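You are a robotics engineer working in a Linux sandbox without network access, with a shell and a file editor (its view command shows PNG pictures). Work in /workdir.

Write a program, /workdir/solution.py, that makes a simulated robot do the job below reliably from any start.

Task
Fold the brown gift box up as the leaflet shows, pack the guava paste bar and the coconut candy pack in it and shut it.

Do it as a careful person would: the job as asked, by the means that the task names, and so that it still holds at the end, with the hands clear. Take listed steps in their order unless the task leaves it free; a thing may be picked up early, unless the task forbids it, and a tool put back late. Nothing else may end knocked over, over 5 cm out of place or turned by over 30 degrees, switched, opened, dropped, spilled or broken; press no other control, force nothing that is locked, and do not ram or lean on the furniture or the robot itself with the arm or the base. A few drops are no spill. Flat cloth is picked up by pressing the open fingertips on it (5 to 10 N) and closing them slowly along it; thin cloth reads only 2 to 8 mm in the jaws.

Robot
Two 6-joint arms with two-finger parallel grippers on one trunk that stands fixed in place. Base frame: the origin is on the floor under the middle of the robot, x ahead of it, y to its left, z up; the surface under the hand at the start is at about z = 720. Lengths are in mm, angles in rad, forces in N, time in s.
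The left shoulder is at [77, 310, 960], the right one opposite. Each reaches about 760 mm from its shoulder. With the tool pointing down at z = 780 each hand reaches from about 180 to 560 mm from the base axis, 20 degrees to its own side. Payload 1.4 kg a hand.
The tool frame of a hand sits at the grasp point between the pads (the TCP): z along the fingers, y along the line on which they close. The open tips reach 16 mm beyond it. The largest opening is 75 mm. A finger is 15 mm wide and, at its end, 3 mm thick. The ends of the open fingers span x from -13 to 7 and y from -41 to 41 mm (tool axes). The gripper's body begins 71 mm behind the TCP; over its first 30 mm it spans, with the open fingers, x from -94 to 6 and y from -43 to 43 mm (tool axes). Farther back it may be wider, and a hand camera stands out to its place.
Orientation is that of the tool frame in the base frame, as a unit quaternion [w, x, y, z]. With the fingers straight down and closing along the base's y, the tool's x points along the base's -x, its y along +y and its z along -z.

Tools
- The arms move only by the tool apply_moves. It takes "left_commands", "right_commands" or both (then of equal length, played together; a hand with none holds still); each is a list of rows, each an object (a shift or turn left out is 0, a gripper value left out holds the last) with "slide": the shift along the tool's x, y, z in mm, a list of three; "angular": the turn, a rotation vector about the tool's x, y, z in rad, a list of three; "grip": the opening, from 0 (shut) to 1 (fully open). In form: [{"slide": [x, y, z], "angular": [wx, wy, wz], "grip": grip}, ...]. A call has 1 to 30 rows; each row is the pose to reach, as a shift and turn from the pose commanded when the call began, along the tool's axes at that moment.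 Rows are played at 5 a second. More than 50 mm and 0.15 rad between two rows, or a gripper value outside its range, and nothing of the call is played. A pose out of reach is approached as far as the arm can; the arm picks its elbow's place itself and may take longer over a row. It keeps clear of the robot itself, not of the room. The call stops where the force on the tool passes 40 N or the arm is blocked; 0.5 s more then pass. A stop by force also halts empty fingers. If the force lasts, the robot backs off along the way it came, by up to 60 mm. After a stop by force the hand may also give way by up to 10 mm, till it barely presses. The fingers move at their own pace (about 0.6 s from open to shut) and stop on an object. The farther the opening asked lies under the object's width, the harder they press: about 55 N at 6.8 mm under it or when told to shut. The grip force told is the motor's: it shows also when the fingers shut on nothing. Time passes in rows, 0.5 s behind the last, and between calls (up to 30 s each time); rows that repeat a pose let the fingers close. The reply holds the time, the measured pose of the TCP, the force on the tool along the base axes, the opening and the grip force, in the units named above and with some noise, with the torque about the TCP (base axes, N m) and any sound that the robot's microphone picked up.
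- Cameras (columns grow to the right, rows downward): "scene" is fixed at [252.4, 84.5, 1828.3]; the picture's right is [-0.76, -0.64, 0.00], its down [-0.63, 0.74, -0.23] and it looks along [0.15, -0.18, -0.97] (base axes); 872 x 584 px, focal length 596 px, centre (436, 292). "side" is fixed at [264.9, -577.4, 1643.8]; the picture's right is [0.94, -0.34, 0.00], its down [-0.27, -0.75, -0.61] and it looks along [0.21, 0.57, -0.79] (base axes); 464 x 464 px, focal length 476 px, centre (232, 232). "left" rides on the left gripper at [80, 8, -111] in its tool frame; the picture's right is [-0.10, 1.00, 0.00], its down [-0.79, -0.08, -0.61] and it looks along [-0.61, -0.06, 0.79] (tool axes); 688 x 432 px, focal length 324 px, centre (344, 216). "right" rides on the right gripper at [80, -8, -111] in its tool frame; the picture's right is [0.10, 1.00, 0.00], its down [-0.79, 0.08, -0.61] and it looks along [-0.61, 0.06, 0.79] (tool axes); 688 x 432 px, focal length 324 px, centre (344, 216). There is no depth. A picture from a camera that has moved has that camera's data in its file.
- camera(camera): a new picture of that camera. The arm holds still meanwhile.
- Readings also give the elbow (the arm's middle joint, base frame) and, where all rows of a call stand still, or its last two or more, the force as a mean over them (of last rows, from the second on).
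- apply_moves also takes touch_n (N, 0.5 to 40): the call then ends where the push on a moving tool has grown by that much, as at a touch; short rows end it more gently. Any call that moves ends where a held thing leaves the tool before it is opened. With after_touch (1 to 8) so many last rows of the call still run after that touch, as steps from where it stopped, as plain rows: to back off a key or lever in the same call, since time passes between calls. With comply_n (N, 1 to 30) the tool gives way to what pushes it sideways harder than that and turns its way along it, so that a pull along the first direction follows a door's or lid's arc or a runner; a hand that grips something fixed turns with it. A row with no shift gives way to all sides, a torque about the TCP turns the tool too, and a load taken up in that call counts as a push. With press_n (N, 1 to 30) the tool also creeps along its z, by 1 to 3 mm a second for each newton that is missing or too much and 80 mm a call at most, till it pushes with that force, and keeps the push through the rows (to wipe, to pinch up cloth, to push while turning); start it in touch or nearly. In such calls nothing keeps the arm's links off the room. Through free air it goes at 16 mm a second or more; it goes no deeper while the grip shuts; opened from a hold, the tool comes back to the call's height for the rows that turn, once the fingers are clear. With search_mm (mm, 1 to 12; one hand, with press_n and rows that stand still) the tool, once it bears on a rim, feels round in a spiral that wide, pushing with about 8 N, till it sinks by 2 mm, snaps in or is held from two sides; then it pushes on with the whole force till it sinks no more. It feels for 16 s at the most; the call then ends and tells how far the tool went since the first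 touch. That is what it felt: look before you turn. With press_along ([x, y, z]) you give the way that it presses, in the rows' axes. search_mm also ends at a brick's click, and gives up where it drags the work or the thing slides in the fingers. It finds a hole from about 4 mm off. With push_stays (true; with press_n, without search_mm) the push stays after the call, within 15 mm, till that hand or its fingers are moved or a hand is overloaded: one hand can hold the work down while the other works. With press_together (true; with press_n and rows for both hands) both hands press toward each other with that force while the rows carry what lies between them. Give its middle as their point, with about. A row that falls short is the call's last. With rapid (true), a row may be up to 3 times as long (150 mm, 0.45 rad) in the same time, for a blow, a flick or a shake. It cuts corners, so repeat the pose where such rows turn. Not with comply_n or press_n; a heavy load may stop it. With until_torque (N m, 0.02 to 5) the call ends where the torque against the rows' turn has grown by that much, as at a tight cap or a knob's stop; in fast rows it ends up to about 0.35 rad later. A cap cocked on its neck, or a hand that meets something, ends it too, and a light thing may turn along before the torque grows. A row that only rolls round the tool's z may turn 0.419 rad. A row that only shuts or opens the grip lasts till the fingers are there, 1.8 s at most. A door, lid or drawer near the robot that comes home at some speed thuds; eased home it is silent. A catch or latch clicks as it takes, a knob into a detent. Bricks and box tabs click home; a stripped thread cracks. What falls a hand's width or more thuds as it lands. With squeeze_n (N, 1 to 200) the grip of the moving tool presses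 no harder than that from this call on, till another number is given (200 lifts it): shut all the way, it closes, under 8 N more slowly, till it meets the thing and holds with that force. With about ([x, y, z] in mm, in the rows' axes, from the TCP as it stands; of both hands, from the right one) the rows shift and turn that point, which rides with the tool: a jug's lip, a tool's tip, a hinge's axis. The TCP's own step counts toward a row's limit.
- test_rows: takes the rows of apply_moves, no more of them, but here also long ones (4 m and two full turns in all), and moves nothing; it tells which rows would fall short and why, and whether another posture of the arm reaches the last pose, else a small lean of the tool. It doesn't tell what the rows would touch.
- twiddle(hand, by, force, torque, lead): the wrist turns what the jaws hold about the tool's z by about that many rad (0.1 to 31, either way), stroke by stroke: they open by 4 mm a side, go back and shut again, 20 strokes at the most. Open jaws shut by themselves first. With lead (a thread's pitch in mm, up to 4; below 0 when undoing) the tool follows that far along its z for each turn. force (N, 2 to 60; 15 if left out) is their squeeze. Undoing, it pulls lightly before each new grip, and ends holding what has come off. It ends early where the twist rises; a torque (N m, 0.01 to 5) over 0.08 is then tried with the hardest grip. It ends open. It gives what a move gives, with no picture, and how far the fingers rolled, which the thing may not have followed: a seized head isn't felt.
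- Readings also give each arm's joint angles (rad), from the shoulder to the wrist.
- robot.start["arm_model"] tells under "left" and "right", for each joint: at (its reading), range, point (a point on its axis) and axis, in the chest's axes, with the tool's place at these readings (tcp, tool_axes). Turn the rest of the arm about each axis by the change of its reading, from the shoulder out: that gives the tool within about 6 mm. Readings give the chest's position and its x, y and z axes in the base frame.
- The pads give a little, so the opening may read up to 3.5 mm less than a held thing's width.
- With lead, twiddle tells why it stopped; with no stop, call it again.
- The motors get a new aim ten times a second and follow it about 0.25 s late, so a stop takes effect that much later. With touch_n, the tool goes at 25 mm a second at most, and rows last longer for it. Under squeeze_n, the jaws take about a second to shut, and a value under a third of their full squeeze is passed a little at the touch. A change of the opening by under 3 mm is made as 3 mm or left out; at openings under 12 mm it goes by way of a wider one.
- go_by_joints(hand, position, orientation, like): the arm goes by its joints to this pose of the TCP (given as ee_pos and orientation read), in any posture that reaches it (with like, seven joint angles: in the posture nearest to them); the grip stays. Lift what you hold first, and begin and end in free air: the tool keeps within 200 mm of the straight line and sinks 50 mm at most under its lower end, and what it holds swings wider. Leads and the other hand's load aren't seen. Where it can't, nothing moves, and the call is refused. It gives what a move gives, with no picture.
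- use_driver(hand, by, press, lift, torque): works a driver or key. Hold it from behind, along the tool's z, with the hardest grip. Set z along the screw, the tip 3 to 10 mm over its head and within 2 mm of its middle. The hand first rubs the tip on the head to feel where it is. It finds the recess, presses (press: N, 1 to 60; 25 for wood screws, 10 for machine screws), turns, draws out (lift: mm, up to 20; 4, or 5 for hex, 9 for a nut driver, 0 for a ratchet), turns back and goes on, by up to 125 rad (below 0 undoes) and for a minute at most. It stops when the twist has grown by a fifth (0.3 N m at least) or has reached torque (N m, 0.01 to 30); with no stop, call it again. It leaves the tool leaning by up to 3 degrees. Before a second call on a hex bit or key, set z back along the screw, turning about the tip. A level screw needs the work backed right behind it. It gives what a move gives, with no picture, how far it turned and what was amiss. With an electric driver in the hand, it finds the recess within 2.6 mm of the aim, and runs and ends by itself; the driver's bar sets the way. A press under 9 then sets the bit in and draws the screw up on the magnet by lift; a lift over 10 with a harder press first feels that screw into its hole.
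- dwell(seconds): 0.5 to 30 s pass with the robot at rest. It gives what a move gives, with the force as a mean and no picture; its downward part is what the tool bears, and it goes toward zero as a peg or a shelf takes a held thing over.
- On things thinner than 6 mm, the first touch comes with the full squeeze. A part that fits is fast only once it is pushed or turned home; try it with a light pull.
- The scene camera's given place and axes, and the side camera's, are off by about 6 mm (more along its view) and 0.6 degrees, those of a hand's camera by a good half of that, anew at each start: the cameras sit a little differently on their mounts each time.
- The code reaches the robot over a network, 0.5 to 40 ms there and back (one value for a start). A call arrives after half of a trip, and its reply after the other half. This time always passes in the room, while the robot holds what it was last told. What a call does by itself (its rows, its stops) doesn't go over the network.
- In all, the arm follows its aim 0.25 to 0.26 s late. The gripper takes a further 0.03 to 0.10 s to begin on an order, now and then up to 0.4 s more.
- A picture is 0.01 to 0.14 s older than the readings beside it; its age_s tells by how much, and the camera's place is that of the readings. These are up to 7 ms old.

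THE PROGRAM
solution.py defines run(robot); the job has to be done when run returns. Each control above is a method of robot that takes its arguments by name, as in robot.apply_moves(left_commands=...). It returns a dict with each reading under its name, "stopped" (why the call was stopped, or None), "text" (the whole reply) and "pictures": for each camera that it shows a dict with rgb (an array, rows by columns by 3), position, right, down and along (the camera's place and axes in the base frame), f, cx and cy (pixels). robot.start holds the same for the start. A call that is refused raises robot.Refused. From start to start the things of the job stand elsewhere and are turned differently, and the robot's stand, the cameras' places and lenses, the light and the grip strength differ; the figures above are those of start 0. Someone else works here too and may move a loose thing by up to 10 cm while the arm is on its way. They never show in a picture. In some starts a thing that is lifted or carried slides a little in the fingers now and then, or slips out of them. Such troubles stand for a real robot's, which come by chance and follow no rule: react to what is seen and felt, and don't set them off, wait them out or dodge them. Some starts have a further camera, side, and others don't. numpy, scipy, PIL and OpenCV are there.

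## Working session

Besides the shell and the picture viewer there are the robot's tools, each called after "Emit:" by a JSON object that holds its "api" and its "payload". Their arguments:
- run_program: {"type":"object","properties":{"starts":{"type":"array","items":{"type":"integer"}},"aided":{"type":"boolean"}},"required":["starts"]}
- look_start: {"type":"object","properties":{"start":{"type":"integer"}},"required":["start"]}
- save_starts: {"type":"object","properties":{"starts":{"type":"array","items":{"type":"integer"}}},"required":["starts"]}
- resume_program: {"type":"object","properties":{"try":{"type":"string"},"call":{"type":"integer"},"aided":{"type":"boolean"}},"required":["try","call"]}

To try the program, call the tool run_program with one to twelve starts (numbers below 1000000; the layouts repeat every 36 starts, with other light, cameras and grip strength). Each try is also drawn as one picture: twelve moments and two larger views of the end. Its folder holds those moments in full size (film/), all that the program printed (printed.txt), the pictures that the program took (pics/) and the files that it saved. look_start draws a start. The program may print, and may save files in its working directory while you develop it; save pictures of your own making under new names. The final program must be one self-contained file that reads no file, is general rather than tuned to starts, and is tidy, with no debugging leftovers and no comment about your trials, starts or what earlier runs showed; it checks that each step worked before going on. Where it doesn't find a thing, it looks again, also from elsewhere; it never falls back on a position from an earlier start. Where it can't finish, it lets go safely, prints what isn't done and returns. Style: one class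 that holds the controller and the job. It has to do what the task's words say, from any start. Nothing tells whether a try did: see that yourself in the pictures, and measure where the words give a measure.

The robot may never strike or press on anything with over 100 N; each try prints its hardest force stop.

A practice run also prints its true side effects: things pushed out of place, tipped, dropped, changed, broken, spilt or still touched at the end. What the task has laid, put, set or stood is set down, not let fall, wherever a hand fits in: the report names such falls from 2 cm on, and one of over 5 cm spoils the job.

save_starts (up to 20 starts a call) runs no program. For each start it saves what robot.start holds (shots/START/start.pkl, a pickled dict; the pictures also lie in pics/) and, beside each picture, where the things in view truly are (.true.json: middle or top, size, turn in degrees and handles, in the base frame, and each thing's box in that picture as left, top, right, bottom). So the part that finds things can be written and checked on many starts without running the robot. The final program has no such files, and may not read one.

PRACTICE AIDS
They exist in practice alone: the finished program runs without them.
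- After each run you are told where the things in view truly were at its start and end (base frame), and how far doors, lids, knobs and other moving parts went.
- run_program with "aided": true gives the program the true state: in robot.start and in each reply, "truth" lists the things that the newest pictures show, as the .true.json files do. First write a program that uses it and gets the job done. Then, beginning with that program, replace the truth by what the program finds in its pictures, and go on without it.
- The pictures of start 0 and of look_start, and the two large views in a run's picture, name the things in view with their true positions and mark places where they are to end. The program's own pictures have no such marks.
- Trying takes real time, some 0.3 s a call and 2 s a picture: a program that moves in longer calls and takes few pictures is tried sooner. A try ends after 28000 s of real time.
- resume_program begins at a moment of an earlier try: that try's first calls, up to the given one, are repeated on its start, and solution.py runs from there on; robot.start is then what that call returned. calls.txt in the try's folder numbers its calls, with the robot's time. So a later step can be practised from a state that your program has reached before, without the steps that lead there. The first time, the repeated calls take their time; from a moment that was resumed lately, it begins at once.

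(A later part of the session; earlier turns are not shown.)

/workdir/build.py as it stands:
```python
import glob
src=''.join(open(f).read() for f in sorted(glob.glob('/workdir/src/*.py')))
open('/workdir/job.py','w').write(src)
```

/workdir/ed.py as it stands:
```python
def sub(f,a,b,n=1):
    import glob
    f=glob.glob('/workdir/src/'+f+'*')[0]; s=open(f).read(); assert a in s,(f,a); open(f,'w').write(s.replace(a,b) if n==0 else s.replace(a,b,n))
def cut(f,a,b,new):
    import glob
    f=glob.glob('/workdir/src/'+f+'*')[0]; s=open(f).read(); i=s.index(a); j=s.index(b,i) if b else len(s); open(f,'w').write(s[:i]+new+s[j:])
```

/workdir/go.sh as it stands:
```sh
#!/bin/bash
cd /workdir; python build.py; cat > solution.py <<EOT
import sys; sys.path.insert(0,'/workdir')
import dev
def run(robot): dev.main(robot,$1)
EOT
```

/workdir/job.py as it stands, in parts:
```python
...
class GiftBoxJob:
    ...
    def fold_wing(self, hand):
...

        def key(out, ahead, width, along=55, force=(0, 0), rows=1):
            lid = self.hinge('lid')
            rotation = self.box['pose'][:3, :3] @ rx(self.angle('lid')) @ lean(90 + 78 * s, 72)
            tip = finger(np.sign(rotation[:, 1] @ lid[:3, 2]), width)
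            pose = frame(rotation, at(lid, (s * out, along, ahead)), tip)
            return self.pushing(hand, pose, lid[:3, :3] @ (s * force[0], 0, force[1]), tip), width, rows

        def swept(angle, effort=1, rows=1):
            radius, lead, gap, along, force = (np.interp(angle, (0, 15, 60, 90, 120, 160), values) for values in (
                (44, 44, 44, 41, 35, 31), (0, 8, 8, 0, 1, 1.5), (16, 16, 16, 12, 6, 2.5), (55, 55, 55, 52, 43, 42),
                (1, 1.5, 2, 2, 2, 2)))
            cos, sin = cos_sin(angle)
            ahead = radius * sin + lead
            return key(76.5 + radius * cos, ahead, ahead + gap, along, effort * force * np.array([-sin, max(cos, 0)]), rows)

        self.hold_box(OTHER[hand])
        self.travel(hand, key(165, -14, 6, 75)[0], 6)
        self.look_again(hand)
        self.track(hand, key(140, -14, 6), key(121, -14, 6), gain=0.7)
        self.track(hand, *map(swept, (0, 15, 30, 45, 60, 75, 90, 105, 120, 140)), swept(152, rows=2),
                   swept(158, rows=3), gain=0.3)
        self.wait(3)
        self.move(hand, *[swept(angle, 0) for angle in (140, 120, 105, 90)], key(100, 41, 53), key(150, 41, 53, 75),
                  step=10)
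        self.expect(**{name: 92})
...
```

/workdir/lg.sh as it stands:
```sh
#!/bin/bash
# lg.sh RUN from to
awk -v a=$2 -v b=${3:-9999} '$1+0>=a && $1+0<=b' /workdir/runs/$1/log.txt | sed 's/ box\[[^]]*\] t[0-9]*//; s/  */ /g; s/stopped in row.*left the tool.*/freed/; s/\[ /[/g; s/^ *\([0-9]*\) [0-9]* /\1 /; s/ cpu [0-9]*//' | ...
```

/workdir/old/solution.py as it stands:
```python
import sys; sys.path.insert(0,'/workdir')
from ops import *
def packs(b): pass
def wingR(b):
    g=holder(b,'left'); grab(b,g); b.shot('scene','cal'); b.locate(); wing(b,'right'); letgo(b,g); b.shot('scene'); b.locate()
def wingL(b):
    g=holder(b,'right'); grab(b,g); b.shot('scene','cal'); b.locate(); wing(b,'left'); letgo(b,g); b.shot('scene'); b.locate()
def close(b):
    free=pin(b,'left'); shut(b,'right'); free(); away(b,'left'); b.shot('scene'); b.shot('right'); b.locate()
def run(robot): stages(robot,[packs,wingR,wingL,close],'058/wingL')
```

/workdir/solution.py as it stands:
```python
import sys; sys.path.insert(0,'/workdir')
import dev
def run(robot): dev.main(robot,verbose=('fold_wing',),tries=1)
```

Emit:
{"api": "resume_program", "payload": {"try": "083_start47", "call": 484, "aided": true}}

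```text
start 47: the program ran to its end; ended at 778 s after 32 calls; force stops 0; side effects: sweets box front is still touched; picture: runs/084_start47/film.png
truly, at the start (base frame, mm): brown gift box middle [538.0, -18.0, 721.0], turned 112.0 degrees; guava paste bar middle [601.0, 280.0, 730.0], turned -177.0 degrees; brown gift box inside top [534.0, -20.0, 723.0], turned 112.0 degrees; coconut candy pack middle [459.0, -357.0, 729.0], turned -118.0 degrees; brown gift box left lid wing middle [422.0, -172.0, 721.0], turned to 0.0 degrees (shut 90.0, open 0.0); brown gift box tuck flap middle [313.0, -108.0, 721.0], turned to -0.0 degrees (shut 90.0, open 0.0); brown gift box lid middle [385.0, -79.0, 721.0], turned to -0.0 degrees (shut 90.0, open 0.0); brown gift box left back ear middle [501.0, -148.0, 721.0], turned to 0.0 degrees (shut 90.0, open 0.0); brown gift box back wall middle [460.0, -49.0, 721.0], turned to -0.0 degrees (shut 90.0, open 0.0); brown gift box right lid wing middle [348.0, 14.0, 721.0], turned to 0.0 degrees (shut 90.0, open 0.0); brown gift box left outer wall middle [582.0, -130.0, 721.0], turned to -0.0 degrees (shut 90.0, open 0.0); brown gift box right back ear middle [422.0, 52.0, 721.0], turned to 0.0 degrees (shut 90.0, open 0.0); brown gift box left wall top middle [595.0, -162.0, 721.0], turned to -0.0 degrees (shut 90.0, open 0.0); brown gift box left inner wall middle [607.0, -194.0, 721.0], turned to -0.0 degrees (shut 90.0, open 0.0); brown gift box right outer wall middle [493.0, 93.0, 721.0], turned to -0.0 degrees (shut 90.0, open 0.0); brown gift box left front ear middle [653.0, -88.0, 721.0], turned to -0.0 degrees (shut 90.0, open 0.0)
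truly, at the end (base frame, mm): brown gift box middle [412.0, -5.0, 721.0], turned -90.0 degrees; guava paste bar middle [416.0, -10.0, 733.0], turned 90.0 degrees; coconut candy pack middle [416.0, -4.0, 752.0], turned -89.0 degrees; brown gift box left front ear middle [382.0, 80.0, 751.0], turned to 89.5 degrees (shut 90.0, open 0.0); brown gift box left wall top middle [411.0, 80.0, 784.0], turned to 94.6 degrees (shut 90.0, open 0.0); brown gift box left inner wall middle [411.0, 77.0, 753.0], turned to 84.7 degrees (shut 90.0, open 0.0); brown gift box left outer wall middle [411.0, 84.0, 753.0], turned to 89.6 degrees (shut 90.0, open 0.0); brown gift box front wall middle [360.0, -5.0, 753.0], turned to 90.2 degrees (shut 90.0, open 0.0); brown gift box left back ear middle [439.0, 81.0, 751.0], turned to 89.5 degrees (shut 90.0, open 0.0); brown gift box left lid wing middle [460.0, 96.0, 834.0], turned to -1.0 degrees (shut 90.0, open 0.0); brown gift box back wall middle [463.0, -4.0, 753.0], turned to 90.9 degrees (shut 90.0, open 0.0); brown gift box lid middle [460.0, -4.0, 834.0], turned to 1.0 degrees (shut 90.0, open 0.0); brown gift box right front ear middle [383.0, -90.0, 751.0], turned to 89.5 degrees (shut 90.0, open 0.0); brown gift box tuck flap middle [435.0, -5.0, 898.0], turned to 57.8 degrees (shut 90.0, open 0.0); brown gift box right inner wall middle [412.0, -86.0, 753.0], turned to 84.9 degrees (shut 90.0, open 0.0); brown gift box right wall top middle [412.0, -90.0, 784.0], turned to 94.4 degrees (shut 90.0, open 0.0)
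truly, parts that move: brown gift box left lid wing turns from 90 (shut) to 0 (open) degrees: 0 at the start, -1 to 0 on the way, -1 at the end; brown gift box tuck flap turns from 90 (shut) to 0 (open) degrees: -0 at the start, -0 to 112.7 on the way, 57.8 at the end; brown gift box lid turns from 90 (shut) to 0 (open) degrees: -0 at the start, -52.4 to 12.3 on the way, 1 at the end; brown gift box left back ear turns from 90 (shut) to 0 (open) degrees: 0 at the start, -71.3 to 147.4 on the way, 89.5 at the end; brown gift box back wall turns from 90 (shut) to 0 (open) degrees: -0 at the start, -0 to 159.1 on the way, 90.9 at the end; brown gift box right lid wing turns from 90 (shut) to 0 (open) degrees: 0 at the start, 0 to 56.1 on the way, 26.9 at the end; brown gift box left outer wall turns from 90 (shut) to 0 (open) degrees: -0 at the start, -0 to 90.4 on the way, 89.6 at the end; brown gift box right back ear turns from 90 (shut) to 0 (open) degrees: 0 at the start, -71.3 to 147.7 on the way, 89.5 at the end
```

```bash
cd /workdir && ./lg.sh 084_start47 497 | cut -c1-130
```

```text
497 obs fold_wing/look_again [411.8 -4.3 -89.2] r[2.2 0. 0.9] err[-0.6 0. 0. ] lid=-27 Lbe=89 back=89 Louter=90 Lstrip=95(-7) Linn
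498 . fold_wing r[142.3 92.3 100.9] lag[-4.4 3.2 5. ] w7.2 Lwing=-1 Lbe=89 back=89 Louter=90 Rbe=89 Lstrip=95 Linner=85 Router=90 
499 . fold_wing r[123.4 91.4 101.6] lag[-4.9 3.9 6.9] w7.2 lid=-27
500 . fold_wing r[123.4 81.5 106.5] lag[-4.4 1.3 6.4] w16.1 lid=-22 Rwing=5
501 . fold_wing r[123.9 72.9 108.1] lag[-6.1 -1.7 10.9] w35.1 back=91 Rwing=14
502 . fold_wing r[122.9 70.9 111.7] lag[-10.2 -5.8 11.9] w46.0 Rwing=17 front=91
503 . fold_wing r[117.6 66. 115. ] lag[-13. -6.4 11.4] w54.7 Rwing=30
504 . fold_wing r[106. 60.4 116.6] lag[-11.3 -3.6 11.4] w61.6 lid=-13 Rwing=56
505 . fold_wing r[96.6 64.6 118.6] lag[-12.4 -6.3 7.7] w58.5 lid=-5 Rwing=55
506 . fold_wing r[89.3 70.3 116.2] lag[-16.4 -10.6 6.3] w53.4 lid=0 Rwing=42
507 . fold_wing r[71.6 66. 112.3] lag[-10. -9.4 5.6] w46.2 lid=11 Rwing=27 front=90
508 . fold_wing r[63.5 64. 112.1] lag[-8.3 -7.4 0.6] w37.0 tuck=59
509 . fold_wing r[55.9 63.9 108.9] lag[-7.9 -3.3 -0.5] w27.0 lid=8
510 . fold_wing r[50.6 65.9 104.8] lag[-5.2 -1.5 1.3] w19.9 lid=5
511 . fold_wing r[50.5 66.3 102.7] lag[-5. 0.1 2.9] w16.0 lid=3
513 . fold_wing r[157.6 71.7 136.5] lag[-2. 3.3 1.5] w52.6 lid=1 Rfe=90
516 obs fold_wing [411.3 -4.9 -89.4] r[-1.9 -0.6 1.3] err[-0.3 -0.5 0.1] tuck=58(-4) lid=1(+3) Lbe=90 back=91 Louter=90 Lstrip=95(
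516 ## fold the right wing panel
516 END
```

```bash
cd /workdir && cat > e.py <<'EOF'
from ed import *
sub('f','''        def key(out, ahead, width, along=55, force=(0, 0), rows=1):''','''        def key(out, ahead, width, along=42, force=(0, 0), rows=1):''')
sub('f','''(np.interp(angle, (0, 15, 60, 90, 120, 160), values) for values in (
                (44, 44, 44, 41, 35, 31), (0, 8, 8, 0, 1, 1.5), (16, 16, 16, 12, 6, 2.5), (55, 55, 55, 52, 43, 42),
                (1, 1.5, 2, 2, 2, 2)))''','''(np.interp(angle, (0, 15, 60, 90, 120, 160), values) for values in (
                (44, 44, 44, 41, 35, 31), (0, 8, 8, 3, 1, 1.5), (16, 16, 16, 12, 6, 2.5), (42, 42, 40, 42, 42, 42),
                (1, 1.5, 3, 3, 2.5, 2)))''')
sub('f','key(165, -14, 6, 75)','key(165, -14, 6, 70)')
EOF
python e.py; ./go.sh "verbose=('fold_wing',),tries=1"
```

```text
(no output)
```

Emit:
{"api": "resume_program", "payload": {"try": "083_start47", "call": 484, "aided": true}}

```text
start 47: the program ran to its end; ended at 779 s after 32 calls; force stops 0; side effects: sweets box front is still touched; picture: runs/085_start47/film.png
truly, at the start (base frame, mm): brown gift box middle [538.0, -18.0, 721.0], turned 112.0 degrees; guava paste bar middle [601.0, 280.0, 730.0], turned -177.0 degrees; brown gift box inside top [534.0, -20.0, 723.0], turned 112.0 degrees; coconut candy pack middle [459.0, -357.0, 729.0], turned -118.0 degrees; brown gift box left lid wing middle [422.0, -172.0, 721.0], turned to 0.0 degrees (shut 90.0, open 0.0); brown gift box tuck flap middle [313.0, -108.0, 721.0], turned to -0.0 degrees (shut 90.0, open 0.0); brown gift box lid middle [385.0, -79.0, 721.0], turned to -0.0 degrees (shut 90.0, open 0.0); brown gift box left back ear middle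 [501.0, -148.0, 721.0], turned to 0.0 degrees (shut 90.0, open 0.0); brown gift box back wall middle [460.0, -49.0, 721.0], turned to -0.0 degrees (shut 90.0, open 0.0); brown gift box right lid wing middle [348.0, 14.0, 721.0], turned to 0.0 degrees (shut 90.0, open 0.0); brown gift box left outer wall middle [582.0, -130.0, 721.0], turned to -0.0 degrees (shut 90.0, open 0.0); brown gift box right back ear middle [422.0, 52.0, 721.0], turned to 0.0 degrees (shut 90.0, open 0.0); brown gift box left wall top middle [595.0, -162.0, 721.0], turned to -0.0 degrees (shut 90.0, open 0.0); brown gift box left inner wall middle [607.0, -194.0, 721.0], turned to -0.0 degrees (shut 90.0, open 0.0); brown gift box right outer wall middle [493.0, 93.0, 721.0], turned to -0.0 degrees (shut 90.0, open 0.0); brown gift box left front ear middle [653.0, -88.0, 721.0], turned to -0.0 degrees (shut 90.0, open 0.0)
truly, at the end (base frame, mm): brown gift box middle [412.0, -5.0, 721.0], turned -89.0 degrees; guava paste bar middle [417.0, -10.0, 733.0], turned 91.0 degrees; brown gift box inside top [416.0, -5.0, 723.0], turned -89.0 degrees; coconut candy pack middle [418.0, -4.0, 752.0], turned -89.0 degrees; brown gift box left wall top middle [411.0, 80.0, 784.0], turned to 94.6 degrees (shut 90.0, open 0.0); brown gift box left inner wall middle [411.0, 77.0, 753.0], turned to 84.7 degrees (shut 90.0, open 0.0); brown gift box left outer wall middle [411.0, 84.0, 753.0], turned to 89.6 degrees (shut 90.0, open 0.0); brown gift box front wall middle [361.0, -5.0, 753.0], turned to 90.2 degrees (shut 90.0, open 0.0); brown gift box left back ear middle [440.0, 81.0, 752.0], turned to 89.5 degrees (shut 90.0, open 0.0); brown gift box back wall middle [464.0, -4.0, 753.0], turned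 to 90.0 degrees (shut 90.0, open 0.0); brown gift box left lid wing middle [485.0, 96.0, 829.0], turned to -1.0 degrees (shut 90.0, open 0.0); brown gift box lid middle [486.0, -4.0, 829.0], turned to -26.5 degrees (shut 90.0, open 0.0); brown gift box right front ear middle [385.0, -90.0, 751.0], turned to 89.5 degrees (shut 90.0, open 0.0); brown gift box right inner wall middle [414.0, -86.0, 753.0], turned to 84.9 degrees (shut 90.0, open 0.0); brown gift box right wall top middle [414.0, -90.0, 784.0], turned to 94.4 degrees (shut 90.0, open 0.0); brown gift box right outer wall middle [414.0, -93.0, 753.0], turned to 89.6 degrees (shut 90.0, open 0.0)
truly, parts that move: brown gift box left lid wing turns from 90 (shut) to 0 (open) degrees: 0 at the start, -1 to 0 on the way, -1 at the end; brown gift box tuck flap turns from 90 (shut) to 0 (open) degrees: -0 at the start, -0 to 59.1 on the way, 59.1 at the end; brown gift box lid turns from 90 (shut) to 0 (open) degrees: -0 at the start, -27.8 to -0 on the way, -26.5 at the end; brown gift box left back ear turns from 90 (shut) to 0 (open) degrees: 0 at the start, 0 to 89.5 on the way, 89.5 at the end; brown gift box back wall turns from 90 (shut) to 0 (open) degrees: -0 at the start, -0 to 91.2 on the way, 90 at the end; brown gift box right lid wing turns from 90 (shut) to 0 (open) degrees: 0 at the start, 0 to 168.5 on the way, 97.9 at the end; brown gift box left outer wall turns from 90 (shut) to 0 (open) degrees: -0 at the start, -0 to 89.6 on the way, 89.6 at the end; brown gift box right back ear turns from 90 (shut) to 0 (open) degrees: 0 at the start, 0 to 89.5 on the way, 89.5 at the end
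```

```bash
cd /workdir && ./lg.sh 085_start47 499 513| cut -c1-100; strip() { sed 's/\(Louter\|Router\|Lstrip\|Rstrip\|Linner\|Rinner\)=[-0-9]*\(([-+0-9]*)\)* *//g'; }; echo; ./lg.sh 083_start41 164 240 | strip; echo;  ./lg.sh 083_start51 398 444 | strip | sed 's/[LR][fb]e=[-0-9]* *//g'; echo; ./lg.sh 083_start48 545 590 | strip | sed 's/[LR][fb]e=[-0-9]* *//g'; echo; ./lg.sh 083_start39 412 436 | strip | sed 's/[LR][fb]e=[-0-9]* *//g'
```

```text
499 . fold_wing r[123. 85.5 89.7] lag[-4.7 3. 6.1] w7.2 Rfe=90
500 . fold_wing r[123.6 75.2 94. ] lag[-4.5 1. 7.1] w16.1 lid=-22 Rwing=6
501 . fold_wing r[124.5 68.9 97.3] lag[-6.8 -4.1 10.2] w35.1 back=91 Rwing=14 front=91
502 . fold_wing r[122. 61.2 101.3] lag[-10.4 -4.8 10.6] w46.0 Rwing=30
503 . fold_wing r[114.4 53.9 103. ] lag[-11.9 -3.3 11.8] w54.7 lid=-16 Rwing=49
504 . fold_wing r[100.9 50.2 107.5] lag[-8.9 -2.6 9.3] w61.8 Rwing=73 front=90
505 . fold_wing r[89.8 48.8 109.9] lag[-7.6 1. 6.7] w61.8 lid=-20 Rwing=88
506 . fold_wing r[79.4 53.6 111.5] lag[-7.3 1.2 4. ] w55.7 tuck=59 lid=-24 Rwing=102
507 . fold_wing r[67.7 54. 110.9] lag[-5.4 2.4 2.8] w47.9 lid=-27 Rwing=116
508 . fold_wing r[61.8 57. 108.8] lag[-6.4 2.2 2.9] w37.8 lid=-28 back=90 Rwing=127
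509 . fold_wing r[55.5 62.2 104.9] lag[-7.5 0.9 4.1] w27.0 Rwing=147
510 . fold_wing r[54.3 65.4 103. ] lag[-8.8 0.1 4.4] w17.5 lid=-26 Rwing=163
511 . fold_wing r[53.2 66.9 101.7] lag[-8.8 -0.2 4.8] w14.6 Rwing=168
513 . fold_wing r[157.6 72.9 135.8] lag[-2. 2. 2.2] w53.0 Rwing=98

164 obs pinch_up [389.2 -7.3 0.9] l[0.7 0.3 0.2] r[-0. 0.4 0.4] err[-0.3 -2.8 -0.8] tuck=20
164 ## fold the back panel
169 obs raise_back/look_again [389.2 -7.3 0.8] l[-1. -1.4 0.7] r[-0.2 0.8 0. ] err[-0.3 -2.8 -0.8] tuck=20 front=26
192 obs raise_back [389.1 -7.2 0.9] l[0.1 -0.1 1.9] r[-0.7 1.2 0.5] err[-0.4 -2.7 -0.7] tuck=16 Lbe=-41(+130) back=94 lid=-14 front=26 Rbe=-41
192 ## fold the left front ear panel
195 obs hold_box/grip_wall/look_again [389.1 -6.9 0.9] r[-0.4 -1.7 -2.4] err[-0.4 -2.4 -0.8] back=94 lid=-14 front=26(-3) Rbe=-41
207 obs fold_ear/hold_box/release_box [439.9 5.3 -57.5] r[-1.8 1.2 1.8] err[-0.1 -2.7 -0.5] tuck=16 Lbe=-41(+131) lid=-14
210 obs hold_box/grip_wall/look_again [439.5 5.2 -57.5] r[-1. 1.7 0.8] err[-0.5 -2.8 -0.6] tuck=16 back=89 lid=-14 front=45 Rbe=-41
220 obs fold_ear/hold_box [423.9 6.6 -90.1] l[0.1 -0.2 3.2] err[0.1 -2.7 -0.7] tuck=16 back=86 lid=-14 front=89 Rbe=-41
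223 obs fold_ear/look_again [423.9 6.6 -90.1] l[-0.9 -1. -0.4] err[0.2 -2.6 -0.7] back=86 front=89 Rbe=-41
239 obs fold_ear [424. 6.7 -90.1] l[0.4 -0.5 3.2] err[0.3 -2.5 -0.7] Lfe=89 tuck=16 back=86 lid=-14 front=89 Rbe=-41
239 ## lock the left side wall

401 obs build_side [412.8 1. -88.8] l[1.8 0.7 2.3] err[-6.8 -3.3 0.4] front=90 back=89
401 ## fold the tuck panel
404 obs fold_tuck/look_again [413.9 1. -89.3] l[-1.5 2.1 2.5] err[-5.7 -3.3 -0. ] front=90 back=89 tuck=16
414 obs fold_tuck [415.3 0.1 -90.8] l[2.3 1.9 0.3] err[-6.2 -3.2 -0.4] front=90 back=89 lid=-26
414 ## fold the tuck panel
417 obs fold_tuck/look_again [415. -0. -90.9] l[-0.1 1.8 1.5] err[-6.5 -3.4 -0.4] front=90 back=89 lid=-26 tuck=62(-36)
424 obs fold_tuck [413.8 0.3 -90.8] l[1.8 0.7 0.6] err[-7.8 -3.1 -0.4] front=90 back=90 lid=-22
424 ## fold the tuck panel
427 obs fold_tuck/look_again [413.9 0.1 -90.8] l[-0.2 1.6 0.7] err[-7.6 -3.2 -0.4] front=90 back=90 lid=-22 tuck=62(-41)
434 obs fold_tuck [414.3 0.3 -90.8] l[2. 1.2 0.4] err[-7.3 -3. -0.4] front=90 back=90 lid=-21
434 ## fold the tuck panel
434 SETBACK a pose is out of reach in ['fold_tuck', 'travel', 'route']
436 obs recover/back_off [414.3 0.3 -90.8] l[2.1 1.2 0.8] err[-7.3 -3. -0.4] front=90 back=90 lid=-21
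441 obs let_go/release_box [415.9 0.8 -90.9] r[-1.4 0.4 0.5] err[-6.1 -3.2 -0.9] 
444 obs let_go/recover/back_off [415.9 0.9 -90.8] l[2.2 1.9 0.5] r[-1.4 1.2 0.8] err[-6.1 -3.1 -0.8] Rb
444 END

548 obs fold_wing [420.7 0.2 -89.9] l[1.2 0.7 1.1] err[-7. -10.8 -1.3] front=90 back=90 tuck=59 Rwing=99
548 ## shut the lid
553 obs shut_lid/tuck_in/release_box [421.9 0.4 -90. ] r[-2.1 1.6 2.3] err[-6.1 -10.6 -1. ] Lwin
556 obs shut_lid/tuck_in/look_again [421.7 0.4 -89.6] l[-2. 0.4 1.9] err[-6.7 -10.7 -1. ] front=90 Lwing=96 back=90 tuck=57(-4) Rwing=
562 obs shut_lid/tuck_in/look_again [749.7 -182.7 -94.9] r[-0. 0. 0.] err[321.4 -193.7 -6.3] front=90 Lwing=96 back=90 tuck=57(-4) Rwi
562 SETBACK the box has been moved in ['shut_lid', 'tuck_in', 'look_again']
566 obs recover/back_off [751.3 -181.6 -92.4] l[-1.2 0.4 0.3] r[1.5 -0.7 -0.8] err[323.3 -192.6 -3.4] R
566 ## shut the lid
566 SETBACK a pose is out of reach in ['shut_lid', 'tuck_in', 'travel', 'route']
569 obs recover/back_off [422.9 0.5 -90. ] l[2.2 0.4 1. ] r[-3. 1. 1.1] err[-5.1 -10.5 -1. ] Lwi
569 ## shut the lid
572 obs shut_lid/tuck_in/look_again [422.9 0.5 -89.5] l[-1. 0.5 1.4] err[-5.4 -10.5 -0.8] front=90 Lwing=96 back=90 tuck=57(-6) Rwing=
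578 obs shut_lid/tuck_in/look_again [749.8 -182.8 -95. ] r[-0. 0. 0.] err[321.5 -193.8 -6.3] front=90 Lwing=96 back=90 tuck=57(-7) Rwi
578 SETBACK the box has been moved in ['shut_lid', 'tuck_in', 'look_again']
582 obs recover/back_off [751.5 -181.5 -92.1] l[-1.4 0. 0.4] r[1.7 -0.3 -0.6] err[324.5 -193. -3.1] Rbe
582 ## shut the lid
582 SETBACK a pose is out of reach in ['shut_lid', 'tuck_in', 'travel', 'route']
585 obs recover/back_off [421.6 1. -90.8] l[2.1 0.5 1.4] r[-2.7 1.3 1.2] err[-5.4 -10.5 -1.8] Lw
588 obs let_go/recover/back_off [421.6 1. -90.8] l[2.1 0.7 1.6] r[-2.6 1.3 1.1] err[-5.4 -10.5 -1.8] Rb
588 END

412 obs fold_tuck [415.4 -1.3 -88.4] l[1.4 0.5 0.7] err[-9.2 0.7 0.2] lid=-28 back=89 front=90 
412 ## pack the guava paste bar
417 obs pack/release_box [415.7 -1.9 -88.4] r[-0.9 0.2 0.7] err[-9.3 0.1 -0.4] 
419 pack guava left 0.79 [389.8 409.1 -0.2] err[-10.2 -0.9 -0.2]
422 pack guava left 0.67 [390.3 408.4 -0.3] err[-9.7 -1.6 -0.3]
427 !! ['freed
428 SETBACK the guava paste bar is not in the fingers in ['pack', 'carry_pack', 'check_hold']
432 obs recover/back_off [415.9 -1.8 -88.4] l[1.7 0.4 1.8] r[-1.1 -0. -1.6] err[-9.1 0.2 -0.4] 
432 ## find the guava paste bar
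432 SETBACK a pose is out of reach in ['find_pack', 'travel', 'route']
435 obs track_packs/recover/back_off [415.8 -1.9 -88.4] l[1.7 0.4 1.9] r[-1.1 -0. -1.6] err[-9.2 0.1 -0.4] Louter
435 ## find the guava paste bar
435 SETBACK a pose is out of reach in ['find_pack', 'travel', 'route']
```

```bash
cd /workdir && cat ov.py | head -30; ls runs/083_start51/rec | tail -12; python ov.py 083_start51:414 083_start41:192
```

```text
from dev import *
import util
def draw(j,view,rgb,thing=None,k=2,crop=True,size=(600,450)):
    thing=thing or j.box; e=j.edges(view,thing)
    P=j.frames(thing); allp=project(view,np.vstack([at(p,np.c_[o[3],np.zeros(len(o[3]))]) for p,o in zip(P,thing['shape']['panels'].values())]))
    lo=np.clip(allp.min(0)-25,0,None); hi=np.minimum(allp.max(0)+25,rgb.shape[1::-1])
    if (hi-lo<40).any() or not crop: lo=np.zeros(2); hi=np.array(rgb.shape[1::-1])
    k=min(size[0]/(hi-lo)[0],size[1]/(hi-lo)[1])
    im=cv2.warpAffine(rgb,np.array([[k,0,-k*lo[0]],[0,k,-k*lo[1]]]),size,flags=cv2.INTER_CUBIC)
    im=np.clip(im*1.35,0,255).astype(np.uint8)
    for p,f in zip(e['pixels'],e['free']): cv2.circle(im,tuple(np.round((p-lo)*k*8).astype(int)),9,(255,255,0) if f else (255,0,255),-1,cv2.LINE_AA,3)
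    return im
def refit(f,setter=None,args=None):
    j,v,r=load(f); keep={}
    if setter: setter(j,r)
    fit=j.fit
    def spy(views,*a,**k):
        out=fit(views,*a,**k); keep['c']=out[1]; return out
    j.fit=spy; j.fit_box(v,*(args or r['args']))
    v=[{**a,'pose':c[0]} for a,c in zip(v,keep['c'])]
    return j,v,r
if __name__=='__main__':
    ims=[]
    for a in sys.argv[1:]:
        n,c=a.split(':'); j,v,r=refit(glob.glob('runs/%03d_*/rec/obs%03d.pkl'%(int(n),int(c)))[0])
        print(a,{short(k):round(x) for k,x in j.box['angles'].items() if abs(x)>2})
        ims+=[draw(j,w,p[1]['rgb']) for w,p in zip(v,r['pics'])]
    util.sheet(ims,3,'ov')
sight086.pkl
sight089.pkl
sight092.pkl
sight095.pkl
sight099.pkl
sight102.pkl
sight105.pkl
sight108.pkl
sight111.pkl
sight114.pkl
sight117.pkl
sight119.pklTraceback (most recent call last):
  File "/workdir/ov.py", line 25, in <module>
    n,c=a.split(':'); j,v,r=refit(glob.glob('runs/%03d_*/rec/obs%03d.pkl'%(int(n),int(c)))[0])
                                                                           ~~~^^^
ValueError: invalid literal for int() with base 10: '083_start51'
```

```bash
cd /workdir && sed -i "s|n,c=a.split(':'); j,v,r=refit(glob.glob('runs/%03d_\*/rec/obs%03d.pkl'%(int(n),int(c)))\[0\])|n,c=a.split(':'); j,v,r=refit(glob.glob('runs/%s*/rec/obs%03d.pkl'%(n,int(c)))[0])|" ov.py && python ov.py 083_start51:414 083_start41:192
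```

```text
083_start51:414 {'front': 89, 'back': 89, 'lid': -26, 'tuck': 26, 'Louter': 90, 'Router': 90, 'Lstrip': 88, 'Rstrip': 88, 'Linner': 92, 'Rinner': 92, 'Lfe': 90, 'Rfe': 90, 'Lbe': 90, 'Rbe': 90}
083_start41:192 {'front': 25, 'back': 93, 'lid': -13, 'tuck': 14, 'Lbe': 89, 'Rbe': -41}
```

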